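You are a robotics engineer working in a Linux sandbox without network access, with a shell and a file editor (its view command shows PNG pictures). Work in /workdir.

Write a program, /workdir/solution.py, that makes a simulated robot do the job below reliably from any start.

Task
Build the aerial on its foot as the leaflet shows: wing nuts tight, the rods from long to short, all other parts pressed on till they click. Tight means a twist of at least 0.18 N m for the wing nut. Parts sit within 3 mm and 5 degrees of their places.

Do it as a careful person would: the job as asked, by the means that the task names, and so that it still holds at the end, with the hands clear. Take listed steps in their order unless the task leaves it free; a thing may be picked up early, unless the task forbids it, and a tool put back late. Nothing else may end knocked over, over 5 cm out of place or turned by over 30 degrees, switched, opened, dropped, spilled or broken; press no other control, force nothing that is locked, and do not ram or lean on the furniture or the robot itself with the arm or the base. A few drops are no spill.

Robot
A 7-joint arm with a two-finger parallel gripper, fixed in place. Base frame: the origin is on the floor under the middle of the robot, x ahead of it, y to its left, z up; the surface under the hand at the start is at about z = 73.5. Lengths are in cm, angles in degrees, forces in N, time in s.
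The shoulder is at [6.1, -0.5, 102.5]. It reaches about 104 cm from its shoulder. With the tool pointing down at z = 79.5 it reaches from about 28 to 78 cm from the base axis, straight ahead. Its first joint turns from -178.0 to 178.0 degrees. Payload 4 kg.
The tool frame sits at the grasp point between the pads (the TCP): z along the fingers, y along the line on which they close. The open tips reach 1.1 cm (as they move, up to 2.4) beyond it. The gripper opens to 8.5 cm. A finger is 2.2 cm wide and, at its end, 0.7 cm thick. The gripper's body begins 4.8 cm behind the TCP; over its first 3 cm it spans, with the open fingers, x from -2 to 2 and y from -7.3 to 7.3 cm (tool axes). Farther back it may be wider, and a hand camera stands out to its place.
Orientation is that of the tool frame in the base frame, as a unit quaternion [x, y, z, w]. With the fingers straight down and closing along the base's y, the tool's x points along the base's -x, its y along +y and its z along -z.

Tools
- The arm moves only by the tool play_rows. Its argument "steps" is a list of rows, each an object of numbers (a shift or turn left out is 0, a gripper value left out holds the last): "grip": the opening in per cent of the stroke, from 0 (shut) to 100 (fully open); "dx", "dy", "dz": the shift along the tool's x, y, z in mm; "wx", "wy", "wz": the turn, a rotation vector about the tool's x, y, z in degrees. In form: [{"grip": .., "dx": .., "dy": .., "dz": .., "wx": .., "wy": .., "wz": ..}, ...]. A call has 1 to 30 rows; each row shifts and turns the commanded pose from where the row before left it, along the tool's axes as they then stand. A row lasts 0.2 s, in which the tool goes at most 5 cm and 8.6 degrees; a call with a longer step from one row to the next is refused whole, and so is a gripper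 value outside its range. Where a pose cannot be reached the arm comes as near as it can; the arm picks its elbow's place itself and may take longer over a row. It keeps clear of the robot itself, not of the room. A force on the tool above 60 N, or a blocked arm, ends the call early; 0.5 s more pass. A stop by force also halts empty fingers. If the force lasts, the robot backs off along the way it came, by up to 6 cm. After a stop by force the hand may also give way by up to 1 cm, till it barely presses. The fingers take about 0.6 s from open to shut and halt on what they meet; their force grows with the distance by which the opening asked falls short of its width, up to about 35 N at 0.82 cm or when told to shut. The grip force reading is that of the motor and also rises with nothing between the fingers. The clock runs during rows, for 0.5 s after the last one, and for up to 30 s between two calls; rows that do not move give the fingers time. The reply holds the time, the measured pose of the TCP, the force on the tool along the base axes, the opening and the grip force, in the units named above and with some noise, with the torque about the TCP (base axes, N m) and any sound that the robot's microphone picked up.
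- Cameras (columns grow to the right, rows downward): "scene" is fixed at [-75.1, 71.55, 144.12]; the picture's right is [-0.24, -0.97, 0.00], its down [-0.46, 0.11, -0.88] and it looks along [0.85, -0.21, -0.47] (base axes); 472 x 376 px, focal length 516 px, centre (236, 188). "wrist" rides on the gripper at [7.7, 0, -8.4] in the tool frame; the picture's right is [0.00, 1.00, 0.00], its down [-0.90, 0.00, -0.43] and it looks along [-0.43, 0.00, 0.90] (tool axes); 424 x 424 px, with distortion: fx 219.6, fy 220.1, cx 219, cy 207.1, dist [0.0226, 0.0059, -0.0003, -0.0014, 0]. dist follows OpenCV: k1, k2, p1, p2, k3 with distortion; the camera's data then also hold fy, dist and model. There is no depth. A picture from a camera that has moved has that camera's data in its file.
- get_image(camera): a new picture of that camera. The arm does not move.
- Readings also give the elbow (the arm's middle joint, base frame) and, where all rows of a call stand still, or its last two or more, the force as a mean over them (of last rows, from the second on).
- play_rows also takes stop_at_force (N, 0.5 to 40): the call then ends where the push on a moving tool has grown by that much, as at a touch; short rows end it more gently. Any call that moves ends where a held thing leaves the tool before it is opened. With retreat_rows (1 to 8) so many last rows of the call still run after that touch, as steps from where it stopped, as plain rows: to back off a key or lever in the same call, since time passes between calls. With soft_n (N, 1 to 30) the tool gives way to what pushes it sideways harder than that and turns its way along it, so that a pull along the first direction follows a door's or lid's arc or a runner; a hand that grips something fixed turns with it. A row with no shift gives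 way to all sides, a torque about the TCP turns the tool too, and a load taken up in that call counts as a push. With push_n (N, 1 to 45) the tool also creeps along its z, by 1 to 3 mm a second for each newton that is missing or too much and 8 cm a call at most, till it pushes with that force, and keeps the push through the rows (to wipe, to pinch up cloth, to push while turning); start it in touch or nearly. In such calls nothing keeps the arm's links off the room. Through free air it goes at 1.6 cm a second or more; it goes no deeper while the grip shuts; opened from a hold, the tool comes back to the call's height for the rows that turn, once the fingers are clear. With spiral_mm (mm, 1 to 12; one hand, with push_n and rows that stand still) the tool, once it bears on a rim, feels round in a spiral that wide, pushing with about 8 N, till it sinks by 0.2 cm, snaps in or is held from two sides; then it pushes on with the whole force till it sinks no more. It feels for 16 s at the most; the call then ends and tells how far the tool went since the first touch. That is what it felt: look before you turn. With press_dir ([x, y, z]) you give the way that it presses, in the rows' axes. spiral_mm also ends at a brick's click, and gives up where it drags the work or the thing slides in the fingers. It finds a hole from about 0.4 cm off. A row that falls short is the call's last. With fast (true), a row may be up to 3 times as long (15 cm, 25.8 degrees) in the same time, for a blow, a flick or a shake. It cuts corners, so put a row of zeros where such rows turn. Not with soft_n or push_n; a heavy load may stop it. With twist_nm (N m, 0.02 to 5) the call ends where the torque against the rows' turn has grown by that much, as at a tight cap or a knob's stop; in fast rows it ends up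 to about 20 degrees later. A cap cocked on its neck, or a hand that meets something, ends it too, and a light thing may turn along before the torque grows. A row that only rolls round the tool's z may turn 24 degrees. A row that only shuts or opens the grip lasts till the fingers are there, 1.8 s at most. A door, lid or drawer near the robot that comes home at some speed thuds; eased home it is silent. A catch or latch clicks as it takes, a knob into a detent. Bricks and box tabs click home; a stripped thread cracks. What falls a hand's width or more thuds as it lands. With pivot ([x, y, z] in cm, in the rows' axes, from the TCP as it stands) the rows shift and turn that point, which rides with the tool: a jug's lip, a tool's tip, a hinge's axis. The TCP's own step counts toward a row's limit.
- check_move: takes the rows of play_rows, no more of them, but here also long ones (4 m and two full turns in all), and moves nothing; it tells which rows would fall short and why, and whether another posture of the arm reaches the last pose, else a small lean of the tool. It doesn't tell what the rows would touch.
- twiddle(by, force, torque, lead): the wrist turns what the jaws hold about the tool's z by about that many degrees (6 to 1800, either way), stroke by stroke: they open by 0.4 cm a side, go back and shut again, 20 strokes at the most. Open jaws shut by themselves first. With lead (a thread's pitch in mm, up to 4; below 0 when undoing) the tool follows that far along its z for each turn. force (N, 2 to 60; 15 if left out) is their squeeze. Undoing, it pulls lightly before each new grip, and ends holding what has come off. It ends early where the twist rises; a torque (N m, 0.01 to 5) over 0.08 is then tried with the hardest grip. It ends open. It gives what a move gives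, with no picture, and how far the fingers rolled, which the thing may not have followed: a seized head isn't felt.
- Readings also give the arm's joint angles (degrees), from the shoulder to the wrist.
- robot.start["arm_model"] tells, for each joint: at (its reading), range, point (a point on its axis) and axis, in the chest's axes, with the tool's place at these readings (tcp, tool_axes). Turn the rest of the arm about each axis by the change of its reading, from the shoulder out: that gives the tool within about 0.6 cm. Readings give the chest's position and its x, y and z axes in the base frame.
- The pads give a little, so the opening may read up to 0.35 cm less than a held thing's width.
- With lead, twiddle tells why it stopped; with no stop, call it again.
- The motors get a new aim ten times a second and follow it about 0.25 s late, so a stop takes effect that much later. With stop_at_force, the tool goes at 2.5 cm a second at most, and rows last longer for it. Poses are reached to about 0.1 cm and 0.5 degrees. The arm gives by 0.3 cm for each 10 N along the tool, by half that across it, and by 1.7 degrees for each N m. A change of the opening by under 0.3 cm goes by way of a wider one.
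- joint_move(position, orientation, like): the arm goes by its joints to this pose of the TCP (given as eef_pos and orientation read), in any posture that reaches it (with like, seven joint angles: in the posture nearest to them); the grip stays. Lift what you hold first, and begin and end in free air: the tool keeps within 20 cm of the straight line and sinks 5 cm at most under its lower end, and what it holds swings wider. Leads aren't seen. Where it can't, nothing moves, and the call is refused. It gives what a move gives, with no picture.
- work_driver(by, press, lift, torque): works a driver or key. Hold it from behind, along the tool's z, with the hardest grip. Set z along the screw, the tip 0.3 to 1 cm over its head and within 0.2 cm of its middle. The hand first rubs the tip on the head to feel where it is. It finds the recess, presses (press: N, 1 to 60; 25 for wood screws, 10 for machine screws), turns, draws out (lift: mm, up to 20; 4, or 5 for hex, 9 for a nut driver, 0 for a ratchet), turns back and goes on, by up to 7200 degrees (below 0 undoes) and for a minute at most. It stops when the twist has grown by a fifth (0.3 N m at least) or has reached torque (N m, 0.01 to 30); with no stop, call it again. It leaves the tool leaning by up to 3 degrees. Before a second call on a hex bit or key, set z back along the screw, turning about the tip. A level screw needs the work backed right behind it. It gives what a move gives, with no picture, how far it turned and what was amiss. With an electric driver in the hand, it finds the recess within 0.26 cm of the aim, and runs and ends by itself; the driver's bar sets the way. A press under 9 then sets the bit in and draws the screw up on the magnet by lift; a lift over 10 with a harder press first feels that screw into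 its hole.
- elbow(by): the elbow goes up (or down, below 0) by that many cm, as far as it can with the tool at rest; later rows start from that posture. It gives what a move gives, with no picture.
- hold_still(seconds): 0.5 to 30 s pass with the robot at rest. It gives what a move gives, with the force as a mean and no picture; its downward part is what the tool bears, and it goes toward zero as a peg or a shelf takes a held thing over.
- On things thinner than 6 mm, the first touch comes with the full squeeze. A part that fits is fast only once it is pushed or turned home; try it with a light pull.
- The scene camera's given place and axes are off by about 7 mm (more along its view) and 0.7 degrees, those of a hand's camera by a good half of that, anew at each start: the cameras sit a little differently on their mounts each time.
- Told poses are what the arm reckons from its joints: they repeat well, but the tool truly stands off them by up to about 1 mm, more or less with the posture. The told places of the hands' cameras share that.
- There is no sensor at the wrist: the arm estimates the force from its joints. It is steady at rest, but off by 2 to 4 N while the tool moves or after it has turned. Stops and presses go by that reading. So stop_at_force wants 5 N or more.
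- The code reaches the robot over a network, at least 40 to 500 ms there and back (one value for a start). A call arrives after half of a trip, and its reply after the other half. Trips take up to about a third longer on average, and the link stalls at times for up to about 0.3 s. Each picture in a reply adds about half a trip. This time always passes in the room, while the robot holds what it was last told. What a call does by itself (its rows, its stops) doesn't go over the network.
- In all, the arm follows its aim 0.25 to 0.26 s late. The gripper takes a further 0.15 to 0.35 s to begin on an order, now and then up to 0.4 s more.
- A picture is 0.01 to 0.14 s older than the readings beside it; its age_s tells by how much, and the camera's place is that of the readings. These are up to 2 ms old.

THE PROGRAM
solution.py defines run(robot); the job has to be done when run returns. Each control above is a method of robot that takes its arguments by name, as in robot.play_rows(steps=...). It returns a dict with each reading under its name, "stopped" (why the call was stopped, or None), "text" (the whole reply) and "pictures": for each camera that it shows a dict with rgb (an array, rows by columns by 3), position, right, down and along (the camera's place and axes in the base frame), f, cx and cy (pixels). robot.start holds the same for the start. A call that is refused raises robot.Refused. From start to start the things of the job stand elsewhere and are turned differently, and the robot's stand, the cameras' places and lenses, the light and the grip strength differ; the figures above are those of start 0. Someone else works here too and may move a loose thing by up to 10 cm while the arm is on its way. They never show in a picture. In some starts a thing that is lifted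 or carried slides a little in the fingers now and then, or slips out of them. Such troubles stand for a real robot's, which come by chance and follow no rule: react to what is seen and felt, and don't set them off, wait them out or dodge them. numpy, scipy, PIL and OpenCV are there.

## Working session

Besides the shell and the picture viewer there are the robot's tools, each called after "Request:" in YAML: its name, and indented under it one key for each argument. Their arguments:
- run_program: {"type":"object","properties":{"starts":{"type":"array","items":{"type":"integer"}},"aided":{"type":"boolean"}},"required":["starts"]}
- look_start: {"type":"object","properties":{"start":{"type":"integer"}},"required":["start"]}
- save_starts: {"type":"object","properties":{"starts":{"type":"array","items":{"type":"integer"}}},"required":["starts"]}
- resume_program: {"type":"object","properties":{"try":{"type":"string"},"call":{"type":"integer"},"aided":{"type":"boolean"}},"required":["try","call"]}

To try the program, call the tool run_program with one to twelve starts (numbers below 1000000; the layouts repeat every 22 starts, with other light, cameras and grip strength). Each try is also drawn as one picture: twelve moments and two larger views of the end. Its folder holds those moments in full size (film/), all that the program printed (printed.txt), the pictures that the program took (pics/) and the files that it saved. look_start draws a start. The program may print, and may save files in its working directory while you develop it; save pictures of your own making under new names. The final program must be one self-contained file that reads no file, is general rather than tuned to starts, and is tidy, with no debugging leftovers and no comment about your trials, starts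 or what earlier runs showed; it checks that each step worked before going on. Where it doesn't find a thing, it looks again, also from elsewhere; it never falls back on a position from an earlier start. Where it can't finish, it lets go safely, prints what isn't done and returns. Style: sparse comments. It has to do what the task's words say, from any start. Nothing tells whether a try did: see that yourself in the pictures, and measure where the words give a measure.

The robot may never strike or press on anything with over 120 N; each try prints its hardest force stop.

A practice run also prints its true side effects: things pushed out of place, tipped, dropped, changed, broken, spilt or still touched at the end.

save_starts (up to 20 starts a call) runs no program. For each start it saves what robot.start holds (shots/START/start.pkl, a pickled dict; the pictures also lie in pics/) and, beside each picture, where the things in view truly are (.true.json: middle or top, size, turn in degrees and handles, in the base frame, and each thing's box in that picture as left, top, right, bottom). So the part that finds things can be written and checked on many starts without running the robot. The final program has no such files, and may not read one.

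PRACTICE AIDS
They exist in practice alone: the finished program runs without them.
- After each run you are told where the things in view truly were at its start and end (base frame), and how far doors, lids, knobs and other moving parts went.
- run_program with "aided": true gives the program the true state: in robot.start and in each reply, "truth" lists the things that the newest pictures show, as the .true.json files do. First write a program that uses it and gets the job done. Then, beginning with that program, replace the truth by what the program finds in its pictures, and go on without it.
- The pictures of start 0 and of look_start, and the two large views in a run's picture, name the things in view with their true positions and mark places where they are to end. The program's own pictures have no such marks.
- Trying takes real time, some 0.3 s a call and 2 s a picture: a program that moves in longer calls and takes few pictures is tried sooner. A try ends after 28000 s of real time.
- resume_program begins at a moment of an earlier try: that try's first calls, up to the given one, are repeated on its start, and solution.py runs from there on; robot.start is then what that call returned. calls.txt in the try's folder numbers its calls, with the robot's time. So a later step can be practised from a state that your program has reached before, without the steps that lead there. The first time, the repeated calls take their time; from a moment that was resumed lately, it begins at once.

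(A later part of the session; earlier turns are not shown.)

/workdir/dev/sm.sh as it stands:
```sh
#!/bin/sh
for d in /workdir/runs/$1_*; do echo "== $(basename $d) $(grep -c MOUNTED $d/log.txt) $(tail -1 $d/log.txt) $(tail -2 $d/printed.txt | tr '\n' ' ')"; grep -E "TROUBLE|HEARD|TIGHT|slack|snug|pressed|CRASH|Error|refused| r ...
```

Request:
run_program:
  starts: [48,51,52,55,56,57,58,60,62,64,65]
  aided: true

```text
start 48: the program ran to its end; ended at 1113 s after 656 calls; force stops 0; side effects: none; picture: runs/035_start48/film.png
truly, at the start (base frame, cm): aerial foot middle [57.1, 26.0, 80.0], turned -45.0 degrees; boom saddle middle [45.7, 33.7, 75.3], turned -45.0 degrees; aerial boom middle [47.1, 16.1, 75.3], turned -45.0 degrees; clamp plate middle [64.8, 14.7, 75.0], turned -45.0 degrees; wing nut middle [70.8, 32.8, 75.5], turned 140.0 degrees; wing nut middle [75.2, 19.6, 75.5], turned -173.0 degrees; reflector rod middle [31.4, 57.4, 75.7], turned -38.0 degrees; dipole loop middle [33.7, 49.3, 75.8], turned -45.0 degrees; balun block middle [35.8, 16.2, 75.6], turned -61.0 degrees; dipole cover middle [26.3, 61.2, 74.2], turned -56.0 degrees; long director rod middle [81.2, -2.4, 75.7], turned -45.0 degrees; long director rod middle [88.0, 17.5, 75.5], turned 143.0 degrees; medium director rod middle [71.1, 7.7, 75.7], turned -45.0 degrees; medium director rod middle [82.9, 4.3, 75.7], turned -45.0 degrees; short director rod middle [95.2, -4.8, 74.6], turned -42.0 degrees; short director rod middle [76.2, 2.6, 75.7], turned -45.0 degrees
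truly, at the end (base frame, cm): aerial foot middle [57.0, 26.0, 80.0], turned -45.0 degrees; boom saddle middle [57.0, 26.1, 81.9], turned -45.0 degrees; aerial boom middle [56.3, 26.9, 82.7], turned -46.0 degrees; clamp plate middle [57.0, 26.0, 83.9], turned -46.0 degrees; wing nut middle [58.8, 27.7, 85.3], turned 142.0 degrees; wing nut middle [55.3, 24.2, 85.3], turned -170.0 degrees; reflector rod middle [43.0, 40.4, 83.8], turned -45.0 degrees; dipole loop middle [47.1, 36.3, 83.9], turned -45.0 degrees; dipole cover middle [47.1, 36.3, 86.0], turned -45.0 degrees; long director rod middle [53.8, 29.4, 83.8], turned -45.0 degrees; long director rod middle [50.9, 32.4, 83.8], turned 135.0 degrees; medium director rod middle [60.3, 22.8, 83.8], turned -45.0 degrees; medium director rod middle [63.3, 19.7, 83.8], turned -45.0 degrees; short director rod middle [69.5, 13.4, 83.8], turned -46.0 degrees; short director rod middle [66.4, 16.6, 83.8], turned -46.0 degrees; beige work board middle [54.6, 23.5, 74.0], turned -45.0 degrees
Trouble: stopped in row 1: the held thing left the tool; the commanded pose is now the measured one.
Not mounted: nothing.
Wing nuts tight: 2 of 2. Clicks missing: 0.

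start 51: the program ran to its end; ended at 1354 s after 692 calls; force stops 0; side effects: none; picture: runs/035_start51/film.png
truly, at the start (base frame, cm): aerial foot middle [57.1, 33.0, 80.0], turned -45.0 degrees; boom saddle middle [45.7, 40.8, 75.3], turned -45.0 degrees; aerial boom middle [47.1, 23.2, 75.3], turned -45.0 degrees; clamp plate middle [72.2, 26.9, 75.0], turned -39.0 degrees; reflector rod middle [29.1, 61.0, 75.7], turned -45.0 degrees; dipole loop middle [25.5, 69.9, 74.7], turned -39.0 degrees; balun block middle [51.4, 45.0, 75.6], turned 11.0 degrees; dipole cover middle [34.3, 59.3, 75.3], turned 50.0 degrees; long director rod middle [80.4, -5.4, 75.5], turned -158.0 degrees; long director rod middle [77.9, 16.5, 75.7], turned -45.0 degrees; medium director rod middle [74.6, 20.3, 75.7], turned 135.0 degrees; medium director rod middle [82.9, 11.4, 75.7], turned -45.0 degrees; short director rod middle [94.8, 6.9, 74.6], turned 169.0 degrees; short director rod middle [76.2, 9.7, 75.7], turned -45.0 degrees
truly, at the end (base frame, cm): aerial foot middle [57.1, 33.1, 80.0], turned -46.0 degrees; boom saddle middle [57.1, 33.2, 81.9], turned -46.0 degrees; aerial boom middle [56.4, 34.0, 82.7], turned -46.0 degrees; clamp plate middle [57.0, 33.1, 83.9], turned -46.0 degrees; wing nut middle [55.3, 31.4, 85.3], turned 24.0 degrees; wing nut middle [58.9, 34.8, 85.3], turned 121.0 degrees; reflector rod middle [43.2, 47.5, 83.8], turned -46.0 degrees; dipole loop middle [47.2, 43.4, 83.9], turned -45.0 degrees; dipole cover middle [47.2, 43.4, 86.0], turned -46.0 degrees; long director rod middle [51.0, 39.5, 83.8], turned 135.0 degrees; long director rod middle [53.9, 36.5, 83.8], turned -45.0 degrees; medium director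 rod middle [60.4, 29.9, 83.8], turned 134.0 degrees; medium director rod middle [63.4, 26.8, 83.8], turned -46.0 degrees; short director rod middle [69.6, 20.4, 83.8], turned 134.0 degrees; short director rod middle [66.5, 23.6, 83.8], turned -46.0 degrees; beige work board middle [54.6, 30.6, 74.0], turned -45.0 degrees
Trouble: the fingers met something beside the long rod.
Trouble: the long rod is not where it was seen.
Trouble: the held thing left the tool; the commanded pose is now the measured one.
Not mounted: nothing.
Wing nuts tight: 2 of 2. Clicks missing: 0.

start 52: the program ran to its end; ended at 1255 s after 763 calls; force stops 0; side effects: none; picture: runs/035_start52/film.png
truly, at the start (base frame, cm): aerial foot middle [51.9, 37.2, 80.0], turned -44.0 degrees; boom saddle middle [43.2, 56.3, 75.3], turned -11.0 degrees; aerial boom middle [42.0, 27.3, 75.3], turned -44.0 degrees; clamp plate middle [59.8, 26.0, 75.0], turned -44.0 degrees; wing nut middle [72.7, 31.4, 75.5], turned 56.0 degrees; wing nut middle [70.5, 37.0, 75.5], turned -139.0 degrees; reflector rod middle [14.5, 63.6, 74.6], turned 118.0 degrees; dipole loop middle [32.7, 63.9, 75.8], turned -44.0 degrees; balun block middle [23.5, 61.4, 75.6], turned -79.0 degrees; dipole cover middle [56.3, 50.8, 75.3], turned -141.0 degrees; long director rod middle [76.0, -2.8, 74.6], turned -142.0 degrees; long director rod middle [72.8, 20.9, 75.7], turned -44.0 degrees; medium director rod middle [66.1, 19.1, 75.7], turned -44.0 degrees; medium director rod middle [78.0, 15.8, 75.7], turned -44.0 degrees; short director rod middle [92.8, 4.4, 74.6], turned -137.0 degrees; short director rod middle [71.2, 14.0, 75.7], turned -44.0 degrees
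truly, at the end (base frame, cm): aerial foot middle [51.9, 37.3, 80.0], turned -45.0 degrees; boom saddle middle [52.0, 37.3, 81.9], turned -45.0 degrees; aerial boom middle [51.3, 38.1, 82.7], turned -45.0 degrees; clamp plate middle [51.8, 37.2, 83.9], turned -46.0 degrees; wing nut middle [50.1, 35.5, 85.3], turned -160.0 degrees; wing nut middle [53.7, 39.0, 85.3], turned -57.0 degrees; reflector rod middle [37.9, 51.4, 83.8], turned 135.0 degrees; dipole loop middle [42.0, 47.3, 83.9], turned -45.0 degrees; dipole cover middle [42.0, 47.3, 86.0], turned 135.0 degrees; long director rod middle [45.8, 43.5, 83.8], turned -45.0 degrees; long director rod middle [48.8, 40.5, 83.8], turned -45.0 degrees; medium director rod middle [55.3, 34.0, 83.8], turned -45.0 degrees; medium director rod middle [58.4, 30.9, 83.8], turned -45.0 degrees; short director rod middle [64.6, 24.7, 83.8], turned -45.0 degrees; short director rod middle [61.5, 27.8, 83.8], turned -45.0 degrees; beige work board middle [49.4, 34.7, 74.0], turned -44.0 degrees
Trouble: the held thing left the tool; the commanded pose is now the measured one.
Trouble: the held thing left the tool; the commanded pose is now the measured one.
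Trouble: a part has come loose under the cover.
Trouble: the fingers missed the long rod.
Not mounted: nothing.
Wing nuts tight: 2 of 2. Clicks missing: 0.

start 55: the program ran to its end; ended at 1151 s after 686 calls; force stops 0; side effects: none; picture: runs/035_start55/film.png
truly, at the start (base frame, cm): aerial foot middle [53.5, 36.6, 80.0], turned -45.0 degrees; boom saddle middle [42.2, 44.4, 75.3], turned -45.0 degrees; aerial boom middle [43.5, 26.7, 75.3], turned -45.0 degrees; clamp plate middle [65.5, 3.2, 75.0], turned -59.0 degrees; wing nut middle [43.7, 63.7, 75.5], turned 138.0 degrees; wing nut middle [69.4, 28.7, 75.5], turned 168.0 degrees; reflector rod middle [30.7, 64.6, 75.7], turned 120.0 degrees; dipole loop middle [16.0, 62.6, 74.8], turned 133.0 degrees; balun block middle [28.3, 73.7, 75.1], turned 35.0 degrees; dipole cover middle [48.3, 53.6, 75.3], turned -29.0 degrees; long director rod middle [77.7, 8.2, 75.7], turned -45.0 degrees; long director rod middle [74.3, 20.0, 75.7], turned -45.0 degrees; medium director rod middle [67.5, 18.3, 75.7], turned -45.0 degrees; medium director rod middle [79.4, 15.0, 75.7], turned -45.0 degrees; short director rod middle [91.1, 6.0, 74.6], turned -168.0 degrees; short director rod middle [72.6, 13.3, 75.7], turned -45.0 degrees
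truly, at the end (base frame, cm): aerial foot middle [53.5, 36.6, 80.0], turned -46.0 degrees; boom saddle middle [53.5, 36.7, 81.9], turned -45.0 degrees; aerial boom middle [52.7, 37.5, 82.7], turned -45.0 degrees; clamp plate middle [53.4, 36.6, 83.9], turned -46.0 degrees; wing nut middle [55.3, 38.4, 85.3], turned 137.0 degrees; wing nut middle [51.7, 34.9, 85.3], turned -178.0 degrees; reflector rod middle [39.3, 50.9, 83.8], turned -44.0 degrees; dipole loop middle [43.4, 46.8, 83.9], turned 136.0 degrees; dipole cover middle [43.4, 46.8, 86.0], turned -45.0 degrees; long director rod middle [50.2, 40.0, 83.8], turned -45.0 degrees; long director rod middle [47.3, 43.0, 83.8], turned -45.0 degrees; medium director rod middle [56.8, 33.5, 83.8], turned -45.0 degrees; medium director rod middle [59.9, 30.4, 83.8], turned -45.0 degrees; short director rod middle [66.1, 24.2, 83.8], turned -45.0 degrees; short director rod middle [63.0, 27.3, 83.8], turned -45.0 degrees; beige work board middle [51.0, 34.1, 74.0], turned -45.0 degrees
Not mounted: nothing.
Wing nuts tight: 2 of 2. Clicks missing: 0.

start 56: the program ran to its end; ended at 1148 s after 620 calls; force stops 0; side effects: none; picture: runs/035_start56/film.png
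truly, at the start (base frame, cm): aerial foot middle [53.5, 22.4, 80.0], turned -45.0 degrees; boom saddle middle [42.2, 30.2, 75.3], turned -45.0 degrees; aerial boom middle [43.6, 12.6, 75.3], turned -45.0 degrees; clamp plate middle [61.3, 11.1, 75.0], turned -45.0 degrees; wing nut middle [40.7, 6.0, 75.5], turned -63.0 degrees; wing nut middle [84.6, -11.6, 74.4], turned 11.0 degrees; reflector rod middle [23.9, 52.6, 75.7], turned -42.0 degrees; dipole loop middle [25.7, 43.0, 75.8], turned -51.0 degrees; balun block middle [16.2, 52.1, 74.5], turned 81.0 degrees; dipole cover middle [49.5, 44.0, 75.3], turned 160.0 degrees; long director rod middle [77.7, -6.0, 75.7], turned -45.0 degrees; long director rod middle [74.3, 5.9, 75.7], turned -45.0 degrees; medium director rod middle [67.5, 4.2, 75.7], turned -45.0 degrees; medium director rod middle [82.2, 14.1, 75.7], turned -137.0 degrees; short director rod middle [92.1, 1.3, 75.7], turned 24.0 degrees; short director rod middle [72.6, -0.9, 75.7], turned -45.0 degrees
truly, at the end (base frame, cm): aerial foot middle [53.5, 22.4, 80.0], turned -45.0 degrees; boom saddle middle [53.5, 22.5, 81.9], turned -45.0 degrees; aerial boom middle [52.7, 23.3, 82.7], turned -45.0 degrees; clamp plate middle [53.4, 22.4, 83.9], turned -46.0 degrees; wing nut middle [51.7, 20.7, 85.3], turned 24.0 degrees; wing nut middle [55.3, 24.2, 85.3], turned 121.0 degrees; reflector rod middle [39.5, 36.7, 83.8], turned -46.0 degrees; dipole loop middle [43.5, 32.6, 83.9], turned -45.0 degrees; dipole cover middle [43.5, 32.6, 86.0], turned 134.0 degrees; long director rod middle [50.3, 25.7, 83.8], turned -45.0 degrees; long director rod middle [47.3, 28.7, 83.8], turned -45.0 degrees; medium director rod middle [56.8, 19.2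, 83.8], turned -45.0 degrees; medium director rod middle [59.8, 16.1, 83.8], turned -45.0 degrees; short director rod middle [66.0, 9.8, 83.8], turned 135.0 degrees; short director rod middle [62.9, 12.9, 83.8], turned -45.0 degrees; beige work board middle [51.1, 19.9, 74.0], turned -45.0 degrees
Not mounted: nothing.
Wing nuts tight: 2 of 2. Clicks missing: 0.

start 57: the program ran to its end; ended at 1192 s after 688 calls; force stops 0; side effects: none; picture: runs/035_start57/film.png
truly, at the start (base frame, cm): aerial foot middle [50.0, 33.0, 80.0], turned -45.0 degrees; boom saddle middle [37.8, 64.1, 75.3], turned -47.0 degrees; aerial boom middle [35.8, 15.6, 75.3], turned 135.0 degrees; clamp plate middle [55.0, 21.7, 75.0], turned 129.0 degrees; wing nut middle [38.9, 59.3, 75.5], turned -149.0 degrees; wing nut middle [65.9, 37.1, 75.5], turned -29.0 degrees; reflector rod middle [22.0, 61.0, 75.7], turned -45.0 degrees; dipole loop middle [12.5, 63.6, 74.7], turned -61.0 degrees; balun block middle [28.4, 47.5, 75.6], turned -45.0 degrees; dipole cover middle [42.7, 54.2, 75.3], turned -152.0 degrees; long director rod middle [77.1, -7.2, 74.9], turned 99.0 degrees; long director rod middle [70.8, 16.5, 75.7], turned -45.0 degrees; medium director rod middle [64.0, 14.8, 75.7], turned -45.0 degrees; medium director rod middle [75.9, 11.4, 75.7], turned -45.0 degrees; short director rod middle [90.8, 5.6, 74.6], turned -15.0 degrees; short director rod middle [69.1, 9.7, 75.7], turned -45.0 degrees
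truly, at the end (base frame, cm): aerial foot middle [50.0, 33.0, 80.0], turned -45.0 degrees; boom saddle middle [49.9, 33.0, 81.9], turned -45.0 degrees; aerial boom middle [49.1, 33.8, 82.7], turned -45.0 degrees; clamp plate middle [49.9, 33.0, 83.9], turned 135.0 degrees; wing nut middle [48.2, 31.3, 85.3], turned -156.0 degrees; wing nut middle [51.7, 34.8, 85.3], turned -39.0 degrees; reflector rod middle [35.8, 47.2, 83.8], turned -45.0 degrees; dipole loop middle [39.9, 43.1, 83.9], turned -45.0 degrees; dipole cover middle [39.9, 43.1, 86.0], turned 135.0 degrees; long director rod middle [43.7, 39.2, 83.8], turned -45.0 degrees; long director rod middle [46.6, 36.3, 83.8], turned -45.0 degrees; medium director rod middle [53.1, 29.8, 83.8], turned -45.0 degrees; medium director rod middle [56.2, 26.6, 83.8], turned -45.0 degrees; short director rod middle [62.5, 20.4, 83.8], turned -45.0 degrees; short director rod middle [59.3, 23.5, 83.8], turned -45.0 degrees; beige work board middle [47.5, 30.6, 74.0], turned -45.0 degrees
Trouble: stopped in row 5: the held thing left the tool; the commanded pose is now the measured one.
Not mounted: nothing.
Wing nuts tight: 2 of 2. Clicks missing: 0.

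start 58: the program ran to its end; ended at 1045 s after 593 calls; force stops 0; side effects: none; picture: runs/035_start58/film.png
truly, at the start (base frame, cm): aerial foot middle [50.0, 33.0, 80.0], turned -45.0 degrees; boom saddle middle [53.7, 46.8, 75.3], turned 44.0 degrees; aerial boom middle [40.0, 23.2, 75.3], turned -45.0 degrees; clamp plate middle [63.2, 30.4, 75.0], turned -46.0 degrees; wing nut middle [26.4, 26.5, 75.5], turned -168.0 degrees; wing nut middle [72.8, 29.2, 75.5], turned 161.0 degrees; reflector rod middle [30.5, 67.8, 75.7], turned 134.0 degrees; dipole loop middle [26.6, 56.4, 75.8], turned -45.0 degrees; balun block middle [22.0, 68.4, 74.5], turned 12.0 degrees; dipole cover middle [14.6, 64.3, 74.2], turned 29.0 degrees; long director rod middle [74.2, 4.6, 75.7], turned -45.0 degrees; long director rod middle [70.8, 16.5, 75.7], turned -45.0 degrees; medium director rod middle [64.0, 14.8, 75.7], turned -45.0 degrees; medium director rod middle [75.9, 11.4, 75.7], turned -45.0 degrees; short director rod middle [83.9, -3.1, 74.6], turned -110.0 degrees; short director rod middle [69.1, 9.7, 75.7], turned -45.0 degrees
truly, at the end (base frame, cm): aerial foot middle [50.0, 33.0, 80.0], turned -46.0 degrees; boom saddle middle [50.0, 33.1, 81.9], turned -46.0 degrees; aerial boom middle [49.2, 33.9, 82.7], turned -46.0 degrees; clamp plate middle [50.0, 33.1, 83.9], turned -47.0 degrees; wing nut middle [48.2, 31.3, 85.3], turned -155.0 degrees; wing nut middle [51.8, 34.8, 85.3], turned 139.0 degrees; reflector rod middle [36.1, 47.5, 83.8], turned 134.0 degrees; dipole loop middle [40.1, 43.3, 83.9], turned -46.0 degrees; dipole cover middle [40.1, 43.3, 86.0], turned -46.0 degrees; long director rod middle [46.8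, 36.4, 83.8], turned -46.0 degrees; long director rod middle [43.9, 39.5, 83.8], turned -46.0 degrees; medium director rod middle [53.2, 29.8, 83.8], turned -46.0 degrees; medium director rod middle [56.3, 26.7, 83.8], turned -46.0 degrees; short director rod middle [62.4, 20.3, 83.8], turned -46.0 degrees; short director rod middle [59.3, 23.5, 83.8], turned -46.0 degrees; beige work board middle [47.5, 30.6, 74.0], turned -45.0 degrees
Not mounted: nothing.
Wing nuts tight: 2 of 2. Clicks missing: 0.

start 60: the program ran to its end; ended at 1063 s after 639 calls; force stops 0; side effects: none; picture: runs/035_start60/film.png
truly, at the start (base frame, cm): aerial foot middle [53.5, 29.5, 80.0], turned -45.0 degrees; boom saddle middle [42.2, 37.3, 75.3], turned -45.0 degrees; aerial boom middle [43.6, 19.7, 75.3], turned -45.0 degrees; clamp plate middle [41.4, 11.2, 75.0], turned 35.0 degrees; wing nut middle [68.0, 21.4, 75.5], turned 168.0 degrees; reflector rod middle [21.3, 54.7, 75.7], turned -30.0 degrees; dipole loop middle [30.2, 52.8, 75.8], turned -45.0 degrees; balun block middle [53.1, 49.6, 75.6], turned 19.0 degrees; dipole cover middle [40.6, 49.8, 75.3], turned 179.0 degrees; long director rod middle [77.7, 1.1, 75.7], turned -45.0 degrees; long director rod middle [74.3, 12.9, 75.7], turned -45.0 degrees; medium director rod middle [67.5, 11.2, 75.7], turned -45.0 degrees; medium director rod middle [91.4, -2.2, 74.6], turned 111.0 degrees; short director rod middle [82.2, 10.4, 75.7], turned -45.0 degrees; short director rod middle [72.6, 6.2, 75.7], turned -45.0 degrees; beige work board middle [51.1, 27.0, 74.0], turned -45.0 degrees
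truly, at the end (base frame, cm): aerial foot middle [53.5, 29.4, 80.0], turned -46.0 degrees; boom saddle middle [53.5, 29.5, 81.9], turned -46.0 degrees; aerial boom middle [52.8, 30.3, 82.7], turned -46.0 degrees; clamp plate middle [53.4, 29.4, 83.9], turned 134.0 degrees; wing nut middle [51.7, 27.7, 85.3], turned 30.0 degrees; wing nut middle [55.3, 31.2, 85.3], turned 136.0 degrees; reflector rod middle [39.6, 43.8, 83.8], turned -46.0 degrees; dipole loop middle [43.7, 39.7, 83.9], turned -46.0 degrees; dipole cover middle [43.7, 39.7, 86.0], turned 134.0 degrees; long director rod middle [50.4, 32.8, 83.8], turned -45.0 degrees; long director rod middle [47.4, 35.8, 83.8], turned -46.0 degrees; medium director rod middle [56.8, 26.2, 83.8], turned -45.0 degrees; medium director rod middle [59.9, 23.1, 83.8], turned 134.0 degrees; short director rod middle [66.0, 16.8, 83.8], turned -45.0 degrees; short director rod middle [62.9, 19.9, 83.8], turned -46.0 degrees; beige work board middle [51.0, 27.0, 74.0], turned -45.0 degrees
truly, parts that move: brown mailer left front ear turns from 90 (shut) to 0 (open) degrees: -0 at the start, -0 to -0 on the way, -0 at the end; brown mailer right front ear turns from 90 (shut) to 0 (open) degrees: -0 at the start, -0 to -0 on the way, -0 at the end
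Not mounted: nothing.
Wing nuts tight: 2 of 2. Clicks missing: 0.

start 62: the program ran to its end; ended at 1131 s after 574 calls; force stops 0; side effects: none; picture: runs/035_start62/film.png
truly, at the start (base frame, cm): aerial foot middle [48.7, 3.0, 80.0], turned -90.0 degrees; boom saddle middle [46.2, 16.5, 75.3], turned -90.0 degrees; aerial boom middle [34.7, 3.1, 75.3], turned -90.0 degrees; clamp plate middle [46.2, -10.5, 75.0], turned -90.0 degrees; wing nut middle [63.2, 24.7, 75.5], turned 86.0 degrees; wing nut middle [58.5, -11.0, 75.5], turned -101.0 degrees; reflector rod middle [53.4, 42.5, 75.7], turned 97.0 degrees; dipole loop middle [48.7, 36.0, 75.8], turned -90.0 degrees; balun block middle [60.7, 9.4, 75.6], turned -61.0 degrees; dipole cover middle [60.6, 18.4, 75.3], turned -9.0 degrees; long director rod middle [45.7, -34.2, 75.7], turned -90.0 degrees; long director rod middle [63.3, -5.4, 75.7], turned -1.0 degrees; medium director rod middle [45.7, -19.8, 75.7], turned -90.0 degrees; medium director rod middle [48.3, -29.6, 75.7], turned -82.0 degrees; short director rod middle [48.0, -46.0, 74.6], turned -2.0 degrees; short director rod middle [54.8, -47.1, 74.6], turned -21.0 degrees
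truly, at the end (base frame, cm): aerial foot middle [48.7, 3.0, 80.0], turned -90.0 degrees; boom saddle middle [48.8, 3.0, 81.9], turned -90.0 degrees; aerial boom middle [48.8, 4.1, 82.7], turned -90.0 degrees; clamp plate middle [48.8, 3.0, 83.9], turned -91.0 degrees; wing nut middle [51.2, 3.0, 85.3], turned 78.0 degrees; wing nut middle [46.2, 3.0, 85.3], turned -17.0 degrees; reflector rod middle [49.0, 23.0, 83.8], turned 89.0 degrees; dipole loop middle [48.9, 17.2, 83.9], turned -90.0 degrees; dipole cover middle [48.9, 17.2, 86.0], turned -90.0 degrees; long director rod middle [48.9, 11.8, 83.8], turned -90.0 degrees; long director rod middle [48.9, 7.6, 83.8], turned 90.0 degrees; medium director rod middle [48.8, -1.6, 83.8], turned -90.0 degrees; medium director rod middle [48.8, -6.0, 83.8], turned -90.0 degrees; short director rod middle [48.7, -10.4, 83.8], turned 89.0 degrees; short director rod middle [48.7, -14.8, 83.8], turned 89.0 degrees; beige work board middle [45.2, 3.0, 74.0], turned -90.0 degrees
Not mounted: nothing.
Wing nuts tight: 2 of 2. Clicks missing: 0.

start 64: the program ran to its end; ended at 1085 s after 654 calls; force stops 0; side effects: none; picture: runs/035_start64/film.png
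truly, at the start (base frame, cm): aerial foot middle [39.0, 35.9, 80.0], turned -44.0 degrees; boom saddle middle [27.6, 43.6, 75.3], turned -44.0 degrees; aerial boom middle [29.1, 26.0, 75.3], turned -44.0 degrees; clamp plate middle [54.6, 30.3, 75.0], turned 157.0 degrees; wing nut middle [22.6, 57.2, 75.5], turned -49.0 degrees; wing nut middle [62.6, 29.9, 75.5], turned 180.0 degrees; reflector rod middle [4.8, 70.0, 74.6], turned 88.0 degrees; dipole loop middle [34.9, 58.4, 75.8], turned -136.0 degrees; balun block middle [46.1, 47.0, 75.6], turned -65.0 degrees; dipole cover middle [18.4, 62.7, 75.3], turned 78.0 degrees; long director rod middle [63.5, 7.7, 75.7], turned -44.0 degrees; long director rod middle [60.0, 19.6, 75.7], turned -44.0 degrees; medium director rod middle [53.2, 17.8, 75.7], turned -44.0 degrees; medium director rod middle [65.1, 14.5, 75.7], turned -44.0 degrees; short director rod middle [66.3, -4.0, 74.6], turned -12.0 degrees; short director rod middle [76.5, 4.6, 74.6], turned 5.0 degrees
truly, at the end (base frame, cm): aerial foot middle [39.0, 35.9, 80.0], turned -45.0 degrees; boom saddle middle [39.0, 36.0, 81.9], turned -44.0 degrees; aerial boom middle [38.2, 36.8, 82.7], turned -44.0 degrees; clamp plate middle [39.1, 36.0, 83.9], turned 135.0 degrees; wing nut middle [37.3, 34.2, 85.3], turned 35.0 degrees; wing nut middle [40.8, 37.7, 85.3], turned 117.0 degrees; reflector rod middle [24.7, 50.0, 83.8], turned -44.0 degrees; dipole loop middle [28.8, 45.9, 83.9], turned 136.0 degrees; dipole cover middle [28.8, 45.9, 86.0], turned -45.0 degrees; long director rod middle [35.7, 39.2, 83.8], turned -44.0 degrees; long director rod middle [32.7, 42.2, 83.8], turned -44.0 degrees; medium director rod middle [42.3, 32.8,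 83.8], turned -44.0 degrees; medium director rod middle [45.4, 29.7, 83.8], turned -45.0 degrees; short director rod middle [48.6, 26.7, 83.8], turned 136.0 degrees; short director rod middle [51.7, 23.6, 83.8], turned 136.0 degrees; beige work board middle [36.6, 33.4, 74.0], turned -44.0 degrees
Trouble: stopped in row 5: the held thing left the tool; the commanded pose is now the measured one.
Trouble: the fingers missed the clamp plate.
Trouble: the clamp plate is not where it was seen.
Trouble: the held thing left the tool; the commanded pose is now the measured one.
Not mounted: nothing.
Wing nuts tight: 2 of 2. Clicks missing: 0.

start 65: the program ran to its end; ended at 1203 s after 625 calls; force stops 0; side effects: none; picture: runs/035_start65/film.png
truly, at the start (base frame, cm): aerial foot middle [50.0, 26.0, 80.0], turned -45.0 degrees; boom saddle middle [40.1, 49.5, 75.3], turned -19.0 degrees; aerial boom middle [40.0, 16.1, 75.3], turned -45.0 degrees; clamp plate middle [57.8, 14.7, 75.0], turned -45.0 degrees; wing nut middle [52.9, 41.6, 75.5], turned 61.0 degrees; wing nut middle [46.4, 42.4, 75.5], turned -130.0 degrees; reflector rod middle [21.0, 43.9, 75.7], turned -55.0 degrees; dipole loop middle [16.5, 56.5, 74.8], turned 143.0 degrees; balun block middle [37.2, 55.5, 75.6], turned 78.0 degrees; dipole cover middle [26.0, 20.4, 75.3], turned 36.0 degrees; long director rod middle [89.1, -0.8, 74.6], turned 151.0 degrees; long director rod middle [70.8, 9.4, 75.7], turned -45.0 degrees; medium director rod middle [64.0, 7.7, 75.7], turned -45.0 degrees; medium director rod middle [71.4, -11.5, 75.7], turned -95.0 degrees; short director rod middle [79.8, 5.5, 75.7], turned 131.0 degrees; short director rod middle [69.1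, 2.6, 75.7], turned -45.0 degrees
truly, at the end (base frame, cm): aerial foot middle [50.0, 26.0, 80.0], turned -45.0 degrees; boom saddle middle [50.0, 26.0, 81.9], turned -46.0 degrees; aerial boom middle [49.3, 26.8, 82.7], turned -46.0 degrees; clamp plate middle [49.9, 26.0, 83.9], turned -46.0 degrees; wing nut middle [51.7, 27.7, 85.3], turned 123.0 degrees; wing nut middle [48.2, 24.2, 85.3], turned 16.0 degrees; reflector rod middle [36.0, 40.3, 83.8], turned -46.0 degrees; dipole loop middle [40.1, 36.2, 83.9], turned 135.0 degrees; dipole cover middle [40.1, 36.2, 86.0], turned -46.0 degrees; long director rod middle [46.8, 29.3, 83.8], turned 134.0 degrees; long director rod middle [43.9, 32.3, 83.8], turned -46.0 degrees; medium director rod middle [53.3, 22.8, 83.8], turned -46.0 degrees; medium director rod middle [56.3, 19.6, 83.8], turned -45.0 degrees; short director rod middle [62.5, 13.4, 83.8], turned 135.0 degrees; short director rod middle [59.4, 16.5, 83.8], turned -46.0 degrees; beige work board middle [47.5, 23.5, 74.0], turned -45.0 degrees
Trouble: a part has come loose under the cover.
Not mounted: nothing.
Wing nuts tight: 2 of 2. Clicks missing: 0.
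```

```bash
cd /workdir && dev/sm.sh 035 130
```

```text
== 035_start48 15 1113 #134 END cpu 91.38 MB 245 Not mounted: nothing. Wing nuts tight: 2 of 2. Clicks missing: 0. 
 108 #16 HEARD thud
 109 #17 TROUBLE stopped in row 1: the held thing left the tool; the commanded pose is now the measured one
 678 #65 TIGHT 14 [.00 1.40 1.10 .90 .40 1.10 1.10 1.80 .00 7.80 7.80 9.40 11 16] 2.03
 710 #66 TIGHT 17 [4.10 3.80 5.20 5.30 7.50 7.60 7.50 7.40 7.50 8.60 9.80 13 13 13] 1.93
== 035_start51 15 1353 #142 END cpu 89.65 MB 249 Not mounted: nothing. Wing nuts tight: 2 of 2. Clicks missing: 0. 
 211 #30 TROUBLE the fingers met something beside the long rod
 217 #32 TROUBLE the long rod is not where it was seen
 785 #67 TIGHT 17 [.80 .60 1.60 1.30 1.40 3.10 4.10 5.80 7.10 12 11 13 14 19] 1.85
 820 #68 TIGHT 17 [6.40 6.10 7.00 7.10 10 9.30 9.20 9.00 9.60 9.70 11 12 12 13] 1.79
1296 #131 HEARD thud
1296 #131 TROUBLE the held thing left the tool; the commanded pose is now the measured one
== 035_start52 15 1255 #156 END cpu 96.72 MB 245 Not mounted: nothing. Wing nuts tight: 2 of 2. Clicks missing: 0. 
  92 #16 HEARD thud
  92 #16 TROUBLE the held thing left the tool; the commanded pose is now the measured one
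 271 #45 rim 0.54 [-2.3, 0.5, 2.4]
 665 #65 TIGHT 17 [1.00 .20 .80 1.10 1.60 2.90 4.90 5.90 10 10 11 12 13 18] 1.96
 705 #66 TIGHT 17 [5.40 6.00 6.10 6.40 9.90 9.50 9.40 9.40 9.10 11 11 12 13 21] 2.07
 725 #68 HEARD thud
 726 #68 TROUBLE the held thing left the tool; the commanded pose is now the measured one
 883 #95 HEARD pop
 883 #95 TROUBLE a part has come loose under the cover
 913 #99 pressed balun 0.06 [1.7, 1.6, 2.3] 0
 947 #104 HEARD pop
 962 #108 pressed cover 0.21 [-1.1, -0.6, 2.6] 0
 989 #112 TROUBLE the fingers missed the long rod
== 035_start55 15 1150 #135 END cpu 105.11 MB 249 Not mounted: nothing. Wing nuts tight: 2 of 2. Clicks missing: 0. 
 620 #58 TIGHT 15 [.50 .30 .60 .70 .90 1.10 1.60 2.40 4.50 5.70 7.30 8.60 11 17] 2.00
 658 #59 TIGHT 19 [4.30 5.20 5.90 5.80 6.10 6.40 7.70 7.10 8.70 9.30 10 12 13 14] 1.92
== 035_start56 15 1148 #123 END cpu 77.17 MB 247 Not mounted: nothing. Wing nuts tight: 2 of 2. Clicks missing: 0. 
 696 #58 TIGHT 17 [.90 1.60 1.00 1.30 1.70 2.90 4.40 6.40 6.70 10 10 12 13 15] 1.92
 730 #59 TIGHT 17 [5.40 5.20 6.20 6.20 10 10 9.40 9.00 9.60 9.80 11 12 13 13] 1.89
== 035_start57 15 1192 #137 END cpu 81.13 MB 249 Not mounted: nothing. Wing nuts tight: 2 of 2. Clicks missing: 0. 
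 668 #59 TIGHT 14 [.00 .60 .10 1.00 1.20 1.20 .80 1.30 .30 4.70 5.90 10 14 15] 2.03
 707 #60 TIGHT 17 [4.30 4.30 4.50 4.30 4.60 5.20 5.90 6.20 9.00 8.90 9.30 10 11 17] 2.12
 819 #77 TROUBLE stopped in row 5: the held thing left the tool; the commanded pose is now the measured one
== 035_start58 15 1044 #115 END cpu 60.71 MB 247 Not mounted: nothing. Wing nuts tight: 2 of 2. Clicks missing: 0. 
 609 #50 TIGHT 16 [1.40 .80 1.00 1.20 1.20 1.50 3.10 4.00 5.00 7.10 8.20 12 14 19] 2.11
 650 #51 TIGHT 18 [6.00 5.60 5.80 6.20 7.30 7.30 8.40 9.60 10 11 12 13 15 21] 2.37
== 035_start60 15 1063 #128 END cpu 78.41 MB 248 Not mounted: nothing. Wing nuts tight: 2 of 2. Clicks missing: 0. 
 635 #59 TIGHT 16 [1.10 .90 1.10 1.00 .60 1.60 2.90 4.00 5.20 6.40 9.40 10 14 20] 2.15
 665 #60 TIGHT 17 [5.40 5.30 7.00 6.70 7.80 7.90 8.90 9.70 9.70 12 11 13 15 15] 2.03
== 035_start62 15 1130 #107 END cpu 46.91 MB 255 Not mounted: nothing. Wing nuts tight: 2 of 2. Clicks missing: 0. 
 720 #54 TIGHT 17 [.90 .00 .70 1.00 1.30 2.80 4.40 5.50 7.20 8.00 9.70 12 13 16] 2.04
 768 #55 TIGHT 17 [5.00 5.90 5.40 6.00 6.50 6.60 7.40 8.20 8.50 8.90 9.30 9.80 11 18] 2.04
== 035_start64 15 1084 #134 END cpu 89.29 MB 247 Not mounted: nothing. Wing nuts tight: 2 of 2. Clicks missing: 0. 
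 182 #30 TROUBLE stopped in row 5: the held thing left the tool; the commanded pose is now the measured one
 311 #49 TROUBLE the fingers missed the clamp plate
 320 #51 TROUBLE the clamp plate is not where it was seen
 648 #65 TIGHT 17 [.00 1.20 1.20 1.30 .90 .30 5.30 6.30 7.90 11 11 12 14 17] 2.04
 678 #66 TIGHT 16 [5.00 6.00 5.20 5.90 6.20 7.10 7.60 8.10 8.40 9.60 9.80 11 12 19] 2.04
 902 #105 HEARD thud
 902 #105 TROUBLE the held thing left the tool; the commanded pose is now the measured one
== 035_start65 15 1202 #123 END cpu 66.36 MB 247 Not mounted: nothing. Wing nuts tight: 2 of 2. Clicks missing: 0. 
 667 #50 TIGHT 17 [1.50 1.10 1.50 1.20 1.30 3.60 5.00 5.80 7.70 9.00 11 12 14 15] 1.90
 704 #51 TIGHT 18 [5.40 5.90 6.00 6.00 6.80 7.80 8.10 8.50 9.00 10 11 12 13 15] 1.97
 870 #74 HEARD pop
 870 #74 TROUBLE a part has come loose under the cover
 904 #78 pressed balun 0.04 [0.1, 0.1, 1.7] 0
```

View /workdir/runs/035_start52/film.png

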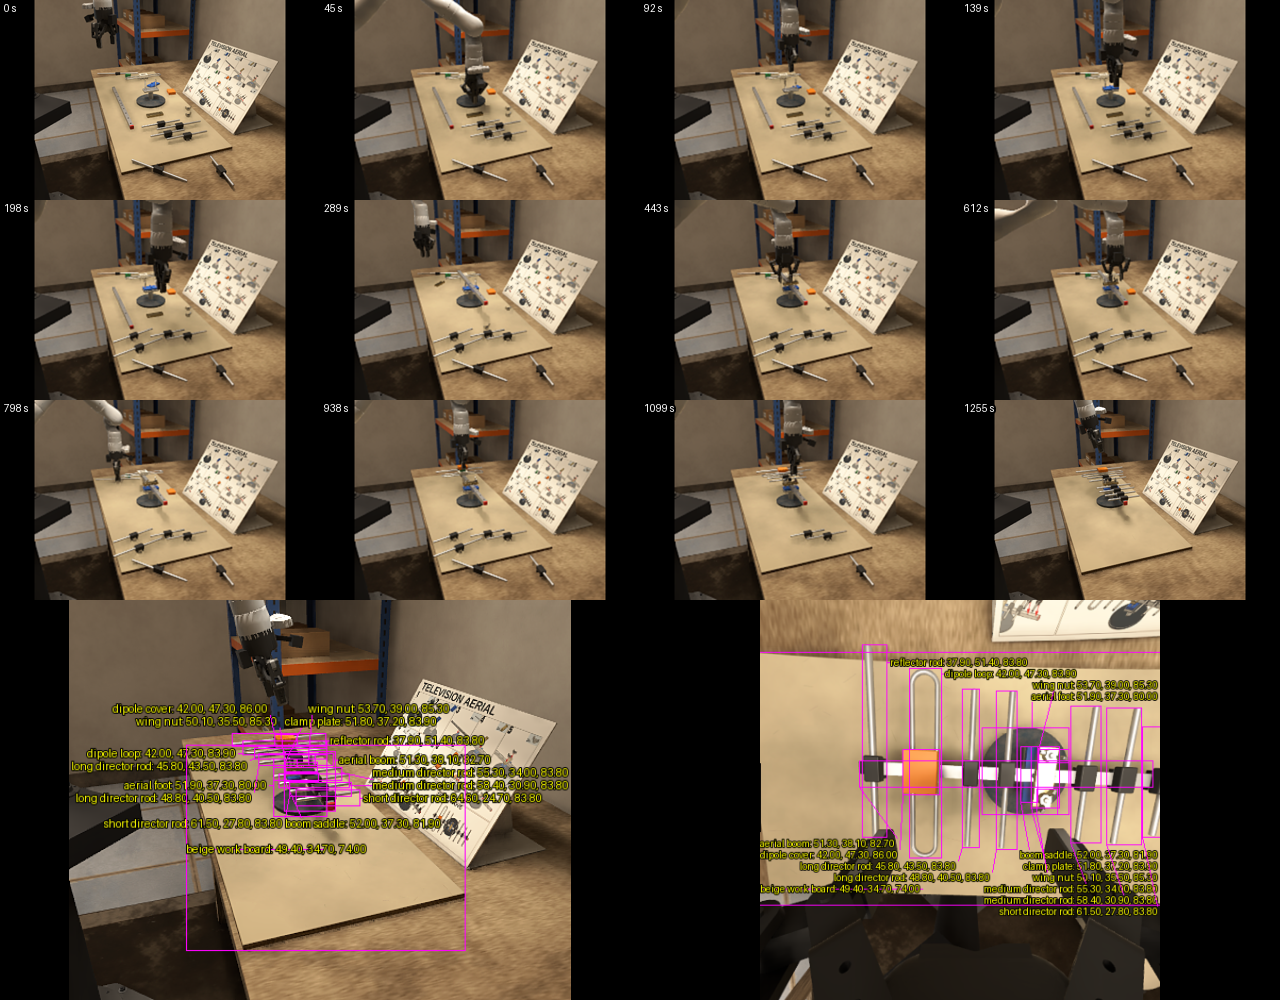

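```bash
cd /workdir && awk '$1>=835 && $1<=1005' runs/035_start52/log.txt | cut -c1-170; awk '$1>=876 && $1<=886 || $1>=938 && $1<=964' runs/035_start52/calls.log | cut -c1-200; echo; awk '$1>=825 && $1<=872' runs/035_start65/log.txt | cut -c1-170;  awk '$1>=862 && $1<=872' runs/035_start65/calls.log | cut -c1-200
```

```text
 841 #89 track 0.63 0.34 [.22 -.22 -.00 .00 -.00 -.21]
 841 #89 track 0.81 0.32 [.04 .01 .00 -.00 -.00 .02]
 844 #90 held 0.79 0.77 [.00 .04 -.07 .00 .00 -.47] [-.08 .05 .06 .00 .00 -.28]
 844 #90 seat 0.54 [.02 .04 .00 .00 .00 -.63]
 850 #90 down 0.11 [1.1, 1.0, 3.6] 1
 853 #91 sits balun 0.88 0.83 [.03 .00 .00 .00 .00 -.84]
 853 #91 MOUNTED <balun 1.00 (42.0,47.3) t0 e0.02,0.02,-0.07 y1>
 858 #92 confirm <cover 0.86 (56.3,50.9) t0 e-0.00,0.08,0.01 y0> <cover 0.81 (56.3,50.9) t0 e0.03,0.06,0.01 y-0>
 862 #93 confirm <cover 0.81 (56.3,50.9) t0 e0.03,0.06,0.01 y-0> <cover 0.86 (56.3,50.9) t0 e-0.01,0.05,0.01 y0>
 862 #93 take <cover 0.86 (56.3,50.9) t0 e-0.01,0.05,0.01 y0> mount 3.60 6.00 0.00 [45 72 -.80 21 .70 86 84]
 875 #94 track 0.72 0.37 [-.03 -.12 .00 -.00 .00 .63]
 875 #94 track 0.78 0.31 [.01 -.04 .00 -.00 .00 -.04]
 878 #95 held 0.87 0.87 [-.08 .04 -.03 -.00 -.00 -.06] [-.03 .04 -.04 -.00 -.93 .01]
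 878 #95 seat 0.48 [-.04 -.02 .00 -.00 -.00 -.58]
 883 #95 HEARD pop
 883 #95 half 0.49 [0.6, -1.1, 0.6]
 883 #95 TROUBLE a part has come loose under the cover
 898 #96 laid <cover 1.00 (31.5,58.7) t0 e-0.02,-0.01,-14.49 y0>
 903 #98 track 0.78 0.42 [-.10 -.08 -.00 -.00 .00 -.32]
 903 #98 track 0.87 0.66 [-.07 .01 -.00 -.00 .00 .03]
 903 #98 sits dipole 0.55 1.58 [-.02 -.04 .00 -.00 .00 -.56]
 903 #98 sits reflector 0.54 0.88 [-.03 -.05 .00 .00 .00 -.25]
 903 #98 sits balun 0.84 1.15 [-.01 -.06 .00 .00 .00 -.34]
 905 #99 track 0.67 0.31 [.03 -.09 .00 .00 .00 .93]
 905 #99 track 0.82 0.30 [.05 .03 .00 -.00 -.00 -.07]
 905 #99 seat 0.55 [.02 .00 .00 .00 .00 -.58]
 913 #99 pressed balun 0.06 [1.7, 1.6, 2.3] 0
 915 #100 confirm <cover 1.00 (31.5,58.7) t0 e-0.02,-0.01,0.01 y0> <cover 0.78 (31.5,58.8) t0 e-0.03,0.05,0.01 y-1>
 919 #101 confirm <cover 0.78 (31.5,58.8) t0 e-0.03,0.05,0.01 y-1> <cover 0.85 (31.5,58.8) t0 e0.03,0.06,0.01 y0>
 919 #101 take <cover 0.85 (31.5,58.8) t0 e0.03,0.06,0.01 y0> mount 3.60 6.00 0.00 [66 57 -.20 56 .20 67 -22]
 928 #102 track 0.72 0.37 [-.06 -.09 .00 -.00 .00 1.05]
 928 #102 track 0.78 0.31 [-.02 .00 .00 -.00 .00 .00]
 930 #103 held 0.88 0.86 [-.10 .05 -.02 -.00 -.00 .06] [-.09 .04 .01 -.00 -.90 .05]
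 930 #103 seat 0.50 [.00 .04 .00 .00 .00 -.57]
 936 #103 half 0.94 [0.9, -0.8, 1.1]
 937 #104 held 0.88 0.86 [-.10 .05 -.02 -.00 -.00 .05] [-.09 .05 .01 -.00 -.89 .03]
 937 #104 seat 0.50 [-.00 .04 .00 .00 .00 -.57]
 943 #104 half 0.50 [1.7, -0.6, -2.4]
 945 #104 down 0.05 [-1.0, -1.1, 0.5] 1
 947 #104 HEARD pop
 948 #105 sits cover 0.90 1.00 [.00 .03 -.00 .00 .00 -.53]
 948 #105 MOUNTED <cover 1.00 (42.0,47.4) t0 e0.01,-0.04,-0.01 y1>
 953 #107 track 0.75 0.43 [-.05 -.10 -.00 -.00 .00 -.40]
 953 #107 track 0.87 0.65 [-.04 -.02 -.00 -.00 .00 .01]
 953 #107 sits dipole 0.44 1.12 [.10 .02 -.00 -.00 -.00 .15]
 953 #107 sits reflector 0.55 0.88 [-.06 -.07 .00 .00 -.00 -.14]
 953 #107 sits balun 0.00 0.00 [.00 .00 .00 .00 -.00 -.00]
 953 #107 sits cover 0.77 1.57 [.02 -.08 .00 .00 .00 -1.05]
 955 #108 track 0.69 0.31 [.01 -.11 -.00 -.00 .00 .22]
 955 #108 track 0.84 0.30 [.06 -.01 -.00 -.00 -.00 -.06]
 955 #108 seat 0.90 [.02 .03 -.00 .00 .00 -.34]
 962 #108 pressed cover 0.21 [-1.1, -0.6, 2.6] 0
 970 #110 confirm <long r 0.58 (76.1,-2.8) t85 e0.12,0.03,0.03 y12 T86> <long r 0.54 (76.1,-2.8) t80 e0.12,-0.01,0.00 y24 T86>
 976 #111 confirm <long r 0.54 (76.1,-2.8) t80 e0.12,-0.01,0.00 y24 T86> <long r 0.53 (76.1,-2.8) t87 e0.10,-0.01,0.01 y-14 T86>
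 983 #112 confirm <long r 0.53 (76.1,-2.8) t87 e0.10,-0.01,0.01 y-14 T86> <long r 0.54 (76.1,-2.8) t87 e0.12,-0.01,0.01 y-13 T86>
 983 #112 take <long r 0.54 (76.1,-2.8) t87 e0.12,-0.01,0.01 y-13 T86> move 0.70 1.80 15.21 [-12 58 -.80 56 -15 70 19]
 988 #112 width 0.00
 989 #112 TROUBLE the fingers missed the long rod
 995 #114 confirm <long r 0.54 (76.1,-2.8) t87 e0.02,0.09,0.01 y-12 T86> <long r 0.58 (76.1,-2.8) t89 e0.01,0.11,-0.11 y-31 T86>
1000 #115 confirm <long r 0.58 (76.1,-2.8) t89 e0.01,0.11,-0.11 y-31 T86> <long r 0.52 (76.1,-2.8) t88 e0.01,0.08,-0.06 y-22 T86>
1000 #115 take <long r 0.52 (76.1,-2.8) t88 e0.01,0.08,-0.06 y-22 T86> move 0.70 3.10 12.52 [-7.90 62 -1.70 47 -8.80 60 9.70]
877.7 play_rows 6  {'stop_at_force': 7.0} [42.03, 47.3, 89.24] F [0.2, -0.3, 1.6] T [0.05, 0.11, -0.02] w 3.61 32.7 j [52, 46, 0, 66, 0, 68, -7]   
878.6 play_rows 1   [42.02, 47.4, 89.14] F [-0.1, -0.8, 0.7] T [0.13, 0.01, -0.02] w 3.61 33.0 j [53, 46, 0, 66, 0, 68, -8]   
881.4 play_rows 11  {'stop_at_force': 6.0} [41.96, 47.36, 88.56] F [0.2, 0.7, -1.3] T [-0.07, 0.05, 0.02] w 3.61 33.2 j [53, 46, 0, 66, 0, 67, -8]  stopped in row 11: the force on the tool changed by 
883.0 play_rows 5  {'stop_at_force': 6.0} [41.98, 47.39, 88.17] F [0.6, -1.1, 0.6] T [0.02, 0.18, 0.08] w 3.61 33.1 j [53, 46, 0, 67, 0, 67, -8] pop  
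883.8 play_rows 1 0.0  [41.98, 47.38, 88.15] F [0.8, -0.6, 0.6] T [-0.08, 0.12, 0.08] w 3.61 32.2 j [53, 46, 0, 67, 0, 67, -8]   
884.7 play_rows 2   [42.07, 47.36, 91.65] F [0.5, 1.5, 3.0] T [-0.31, 0.05, 0.05] w 3.61 33.0 j [53, 45, 0, 64, 0, 72, -8]   
940.0 play_rows 11  {'stop_at_force': 6.0} [42.0, 47.47, 88.63] F [1.3, -1.1, 2.2] T [0.08, 0.2, 0.01] w 3.61 32.7 j [52, 47, -1, 66, 1, 68, -9]  stopped in row 9: the force on the tool changed by as 
941.5 play_rows 5  {'stop_at_force': 6.0} [41.99, 47.45, 88.57] F [-0.7, 1.7, 0.6] T [-0.24, -0.04, -0.02] w 3.61 32.7 j [52, 47, -2, 66, 1, 68, -9]  stopped in row 5: the force on the tool changed by
943.1 play_rows 5  {'stop_at_force': 6.0} [41.97, 47.44, 88.19] F [1.7, -0.6, -2.4] T [0.23, 0.28, 0.0] w 3.61 32.4 j [52, 47, -2, 66, 1, 67, -9]   
945.4 play_rows 8  {'stop_at_force': 6.0} [41.98, 47.37, 87.74] F [-1.0, -1.1, 0.5] T [-0.06, -0.16, 0.06] w 3.61 32.4 j [52, 47, -2, 66, 1, 67, -9] snap stopped in row 8: the force on the tool change
947.1 play_rows 1 53.05882352941177  [42.02, 47.4, 87.74] F [-1.3, 0.3, 0.6] T [-0.2, -0.27, 0.01] w 4.51 0.1 j [52, 47, -2, 66, 1, 67, -9] pop  
948.3 play_rows 2   [42.07, 47.44, 91.27] F [-1.2, -1.0, 1.8] T [-0.01, -0.28, -0.08] w 4.51 0.2 j [52, 45, -2, 63, 1, 72, -9]   
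949.8 play_rows 1 100.0  [42.07, 47.44, 91.26] F [-1.5, -0.6, 1.8] T [-0.12, -0.3, -0.03] w 8.51 0.1 j [52, 45, -2, 63, 1, 72, -9]   
951.5 joint_move 0   [55.37, 29.69, 98.37] F [-1.1, -0.7, 0.5] T [-0.02, -0.15, -0.07] w 8.51 0.0 j [32, 29, 1, 82, -1, 54, 1]   
953.2 joint_move 0   [43.54, 41.32, 98.3] F [-0.3, -1.6, 0.7] T [0.06, -0.06, -0.09] w 8.51 0.1 j [47, 26, 0, 86, 0, 53, 0]   
955.1 joint_move 0   [41.96, 47.39, 90.13] F [-0.7, -1.0, -0.1] T [-0.06, -0.18, 0.03] w 8.51 0.2 j [53, 46, 0, 65, 0, 70, -8]   
956.7 play_rows 1 28.23529411764706  [41.97, 47.37, 90.16] F [-0.3, -1.2, 0.0] T [-0.05, -0.1, -0.02] w 2.44 0.1 j [53, 45, 0, 65, 0, 70, -8]   
957.5 play_rows 1   [41.96, 47.38, 90.38] F [-0.4, -0.1, -0.1] T [-0.16, -0.19, -0.02] w 2.44 0.0 j [53, 45, 0, 65, 0, 70, -8]   
961.5 play_rows 18  {'stop_at_force': 6.0} [41.96, 47.27, 89.11] F [-1.1, -0.6, 2.6] T [0.14, -0.07, -0.01] w 2.44 0.0 j [53, 46, 0, 66, 0, 68, -8] snap stopped in row 17: the force on the tool change
962.5 play_rows 2   [41.97, 47.37, 91.39] F [-1.6, -1.8, -1.0] T [0.29, -0.13, -0.03] w 2.44 0.1 j [53, 45, 0, 64, 0, 71, -8]   

 828 #69 held 0.83 0.81 [-.01 .03 .01 -.00 .00 -.07] [-.09 .03 .11 -.00 .48 .10]
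 828 #69 seat 0.60 [.03 .03 .01 .00 .00 -.43]
 833 #69 down 0.03 [1.2, -0.8, 4.5] 1
 836 #70 sits balun 0.88 0.83 [.02 -.00 .00 -.00 .00 -.02]
 836 #70 MOUNTED <balun 1.00 (40.0,36.2) t0 e-0.09,0.00,-0.06 y1>
 842 #71 confirm <cover 0.87 (25.9,20.4) t0 e-0.09,-0.02,0.02 y-0> <cover 0.78 (25.9,20.3) t0 e-0.08,-0.13,0.02 y-1>
 847 #72 confirm <cover 0.78 (25.9,20.3) t0 e-0.08,-0.13,0.02 y-1> <cover 0.81 (26.0,20.4) t0 e-0.03,-0.04,0.02 y-0>
 847 #72 take <cover 0.81 (26.0,20.4) t0 e-0.03,-0.04,0.02 y-0> mount 3.60 6.00 0.00 [44 21 -1.30 134 1.40 24 78]
 860 #73 track 0.67 0.39 [.03 -.11 .00 -.00 .00 3.82]
 860 #73 track 0.87 0.30 [-.02 -.02 -.00 -.00 -.00 -.03]
 864 #74 held 0.89 0.86 [-.05 .04 -.02 -.00 -.00 -.25] [-.04 .04 .03 .00 -.97 -.19]
 864 #74 seat 0.53 [-.04 -.02 .01 -.00 -.00 -.47]
 870 #74 HEARD pop
 870 #74 half 0.43 [0.4, -0.3, -0.8]
 870 #74 TROUBLE a part has come loose under the cover
863.7 play_rows 6  {'stop_at_force': 7.0} [39.94, 36.16, 89.3] F [0.2, -0.9, 0.4] T [0.03, 0.04, 0.03] w 3.6 43.5 j [46, 34, -1, 89, 0, 57, -2]   
865.3 play_rows 1   [39.98, 36.28, 89.24] F [0.0, -1.2, 0.8] T [0.02, -0.05, -0.06] w 3.6 42.5 j [46, 34, -1, 89, 0, 57, -3]   
868.0 play_rows 11  {'stop_at_force': 6.0} [40.01, 36.27, 88.6] F [0.4, 0.0, 1.3] T [-0.03, 0.1, 0.07] w 3.6 42.0 j [46, 34, -1, 90, 0, 56, -3]  stopped in row 9: the force on the tool changed by as m
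869.8 play_rows 5  {'stop_at_force': 6.0} [39.98, 36.25, 88.14] F [0.4, -0.3, -0.8] T [-0.05, -0.05, -0.05] w 3.6 43.1 j [46, 35, -1, 90, 0, 55, -3] pop  
870.9 play_rows 1 0.0  [39.98, 36.25, 88.14] F [0.4, -0.1, -0.9] T [-0.03, 0.0, -0.05] w 3.6 43.2 j [46, 35, -1, 90, 0, 55, -3]   
```

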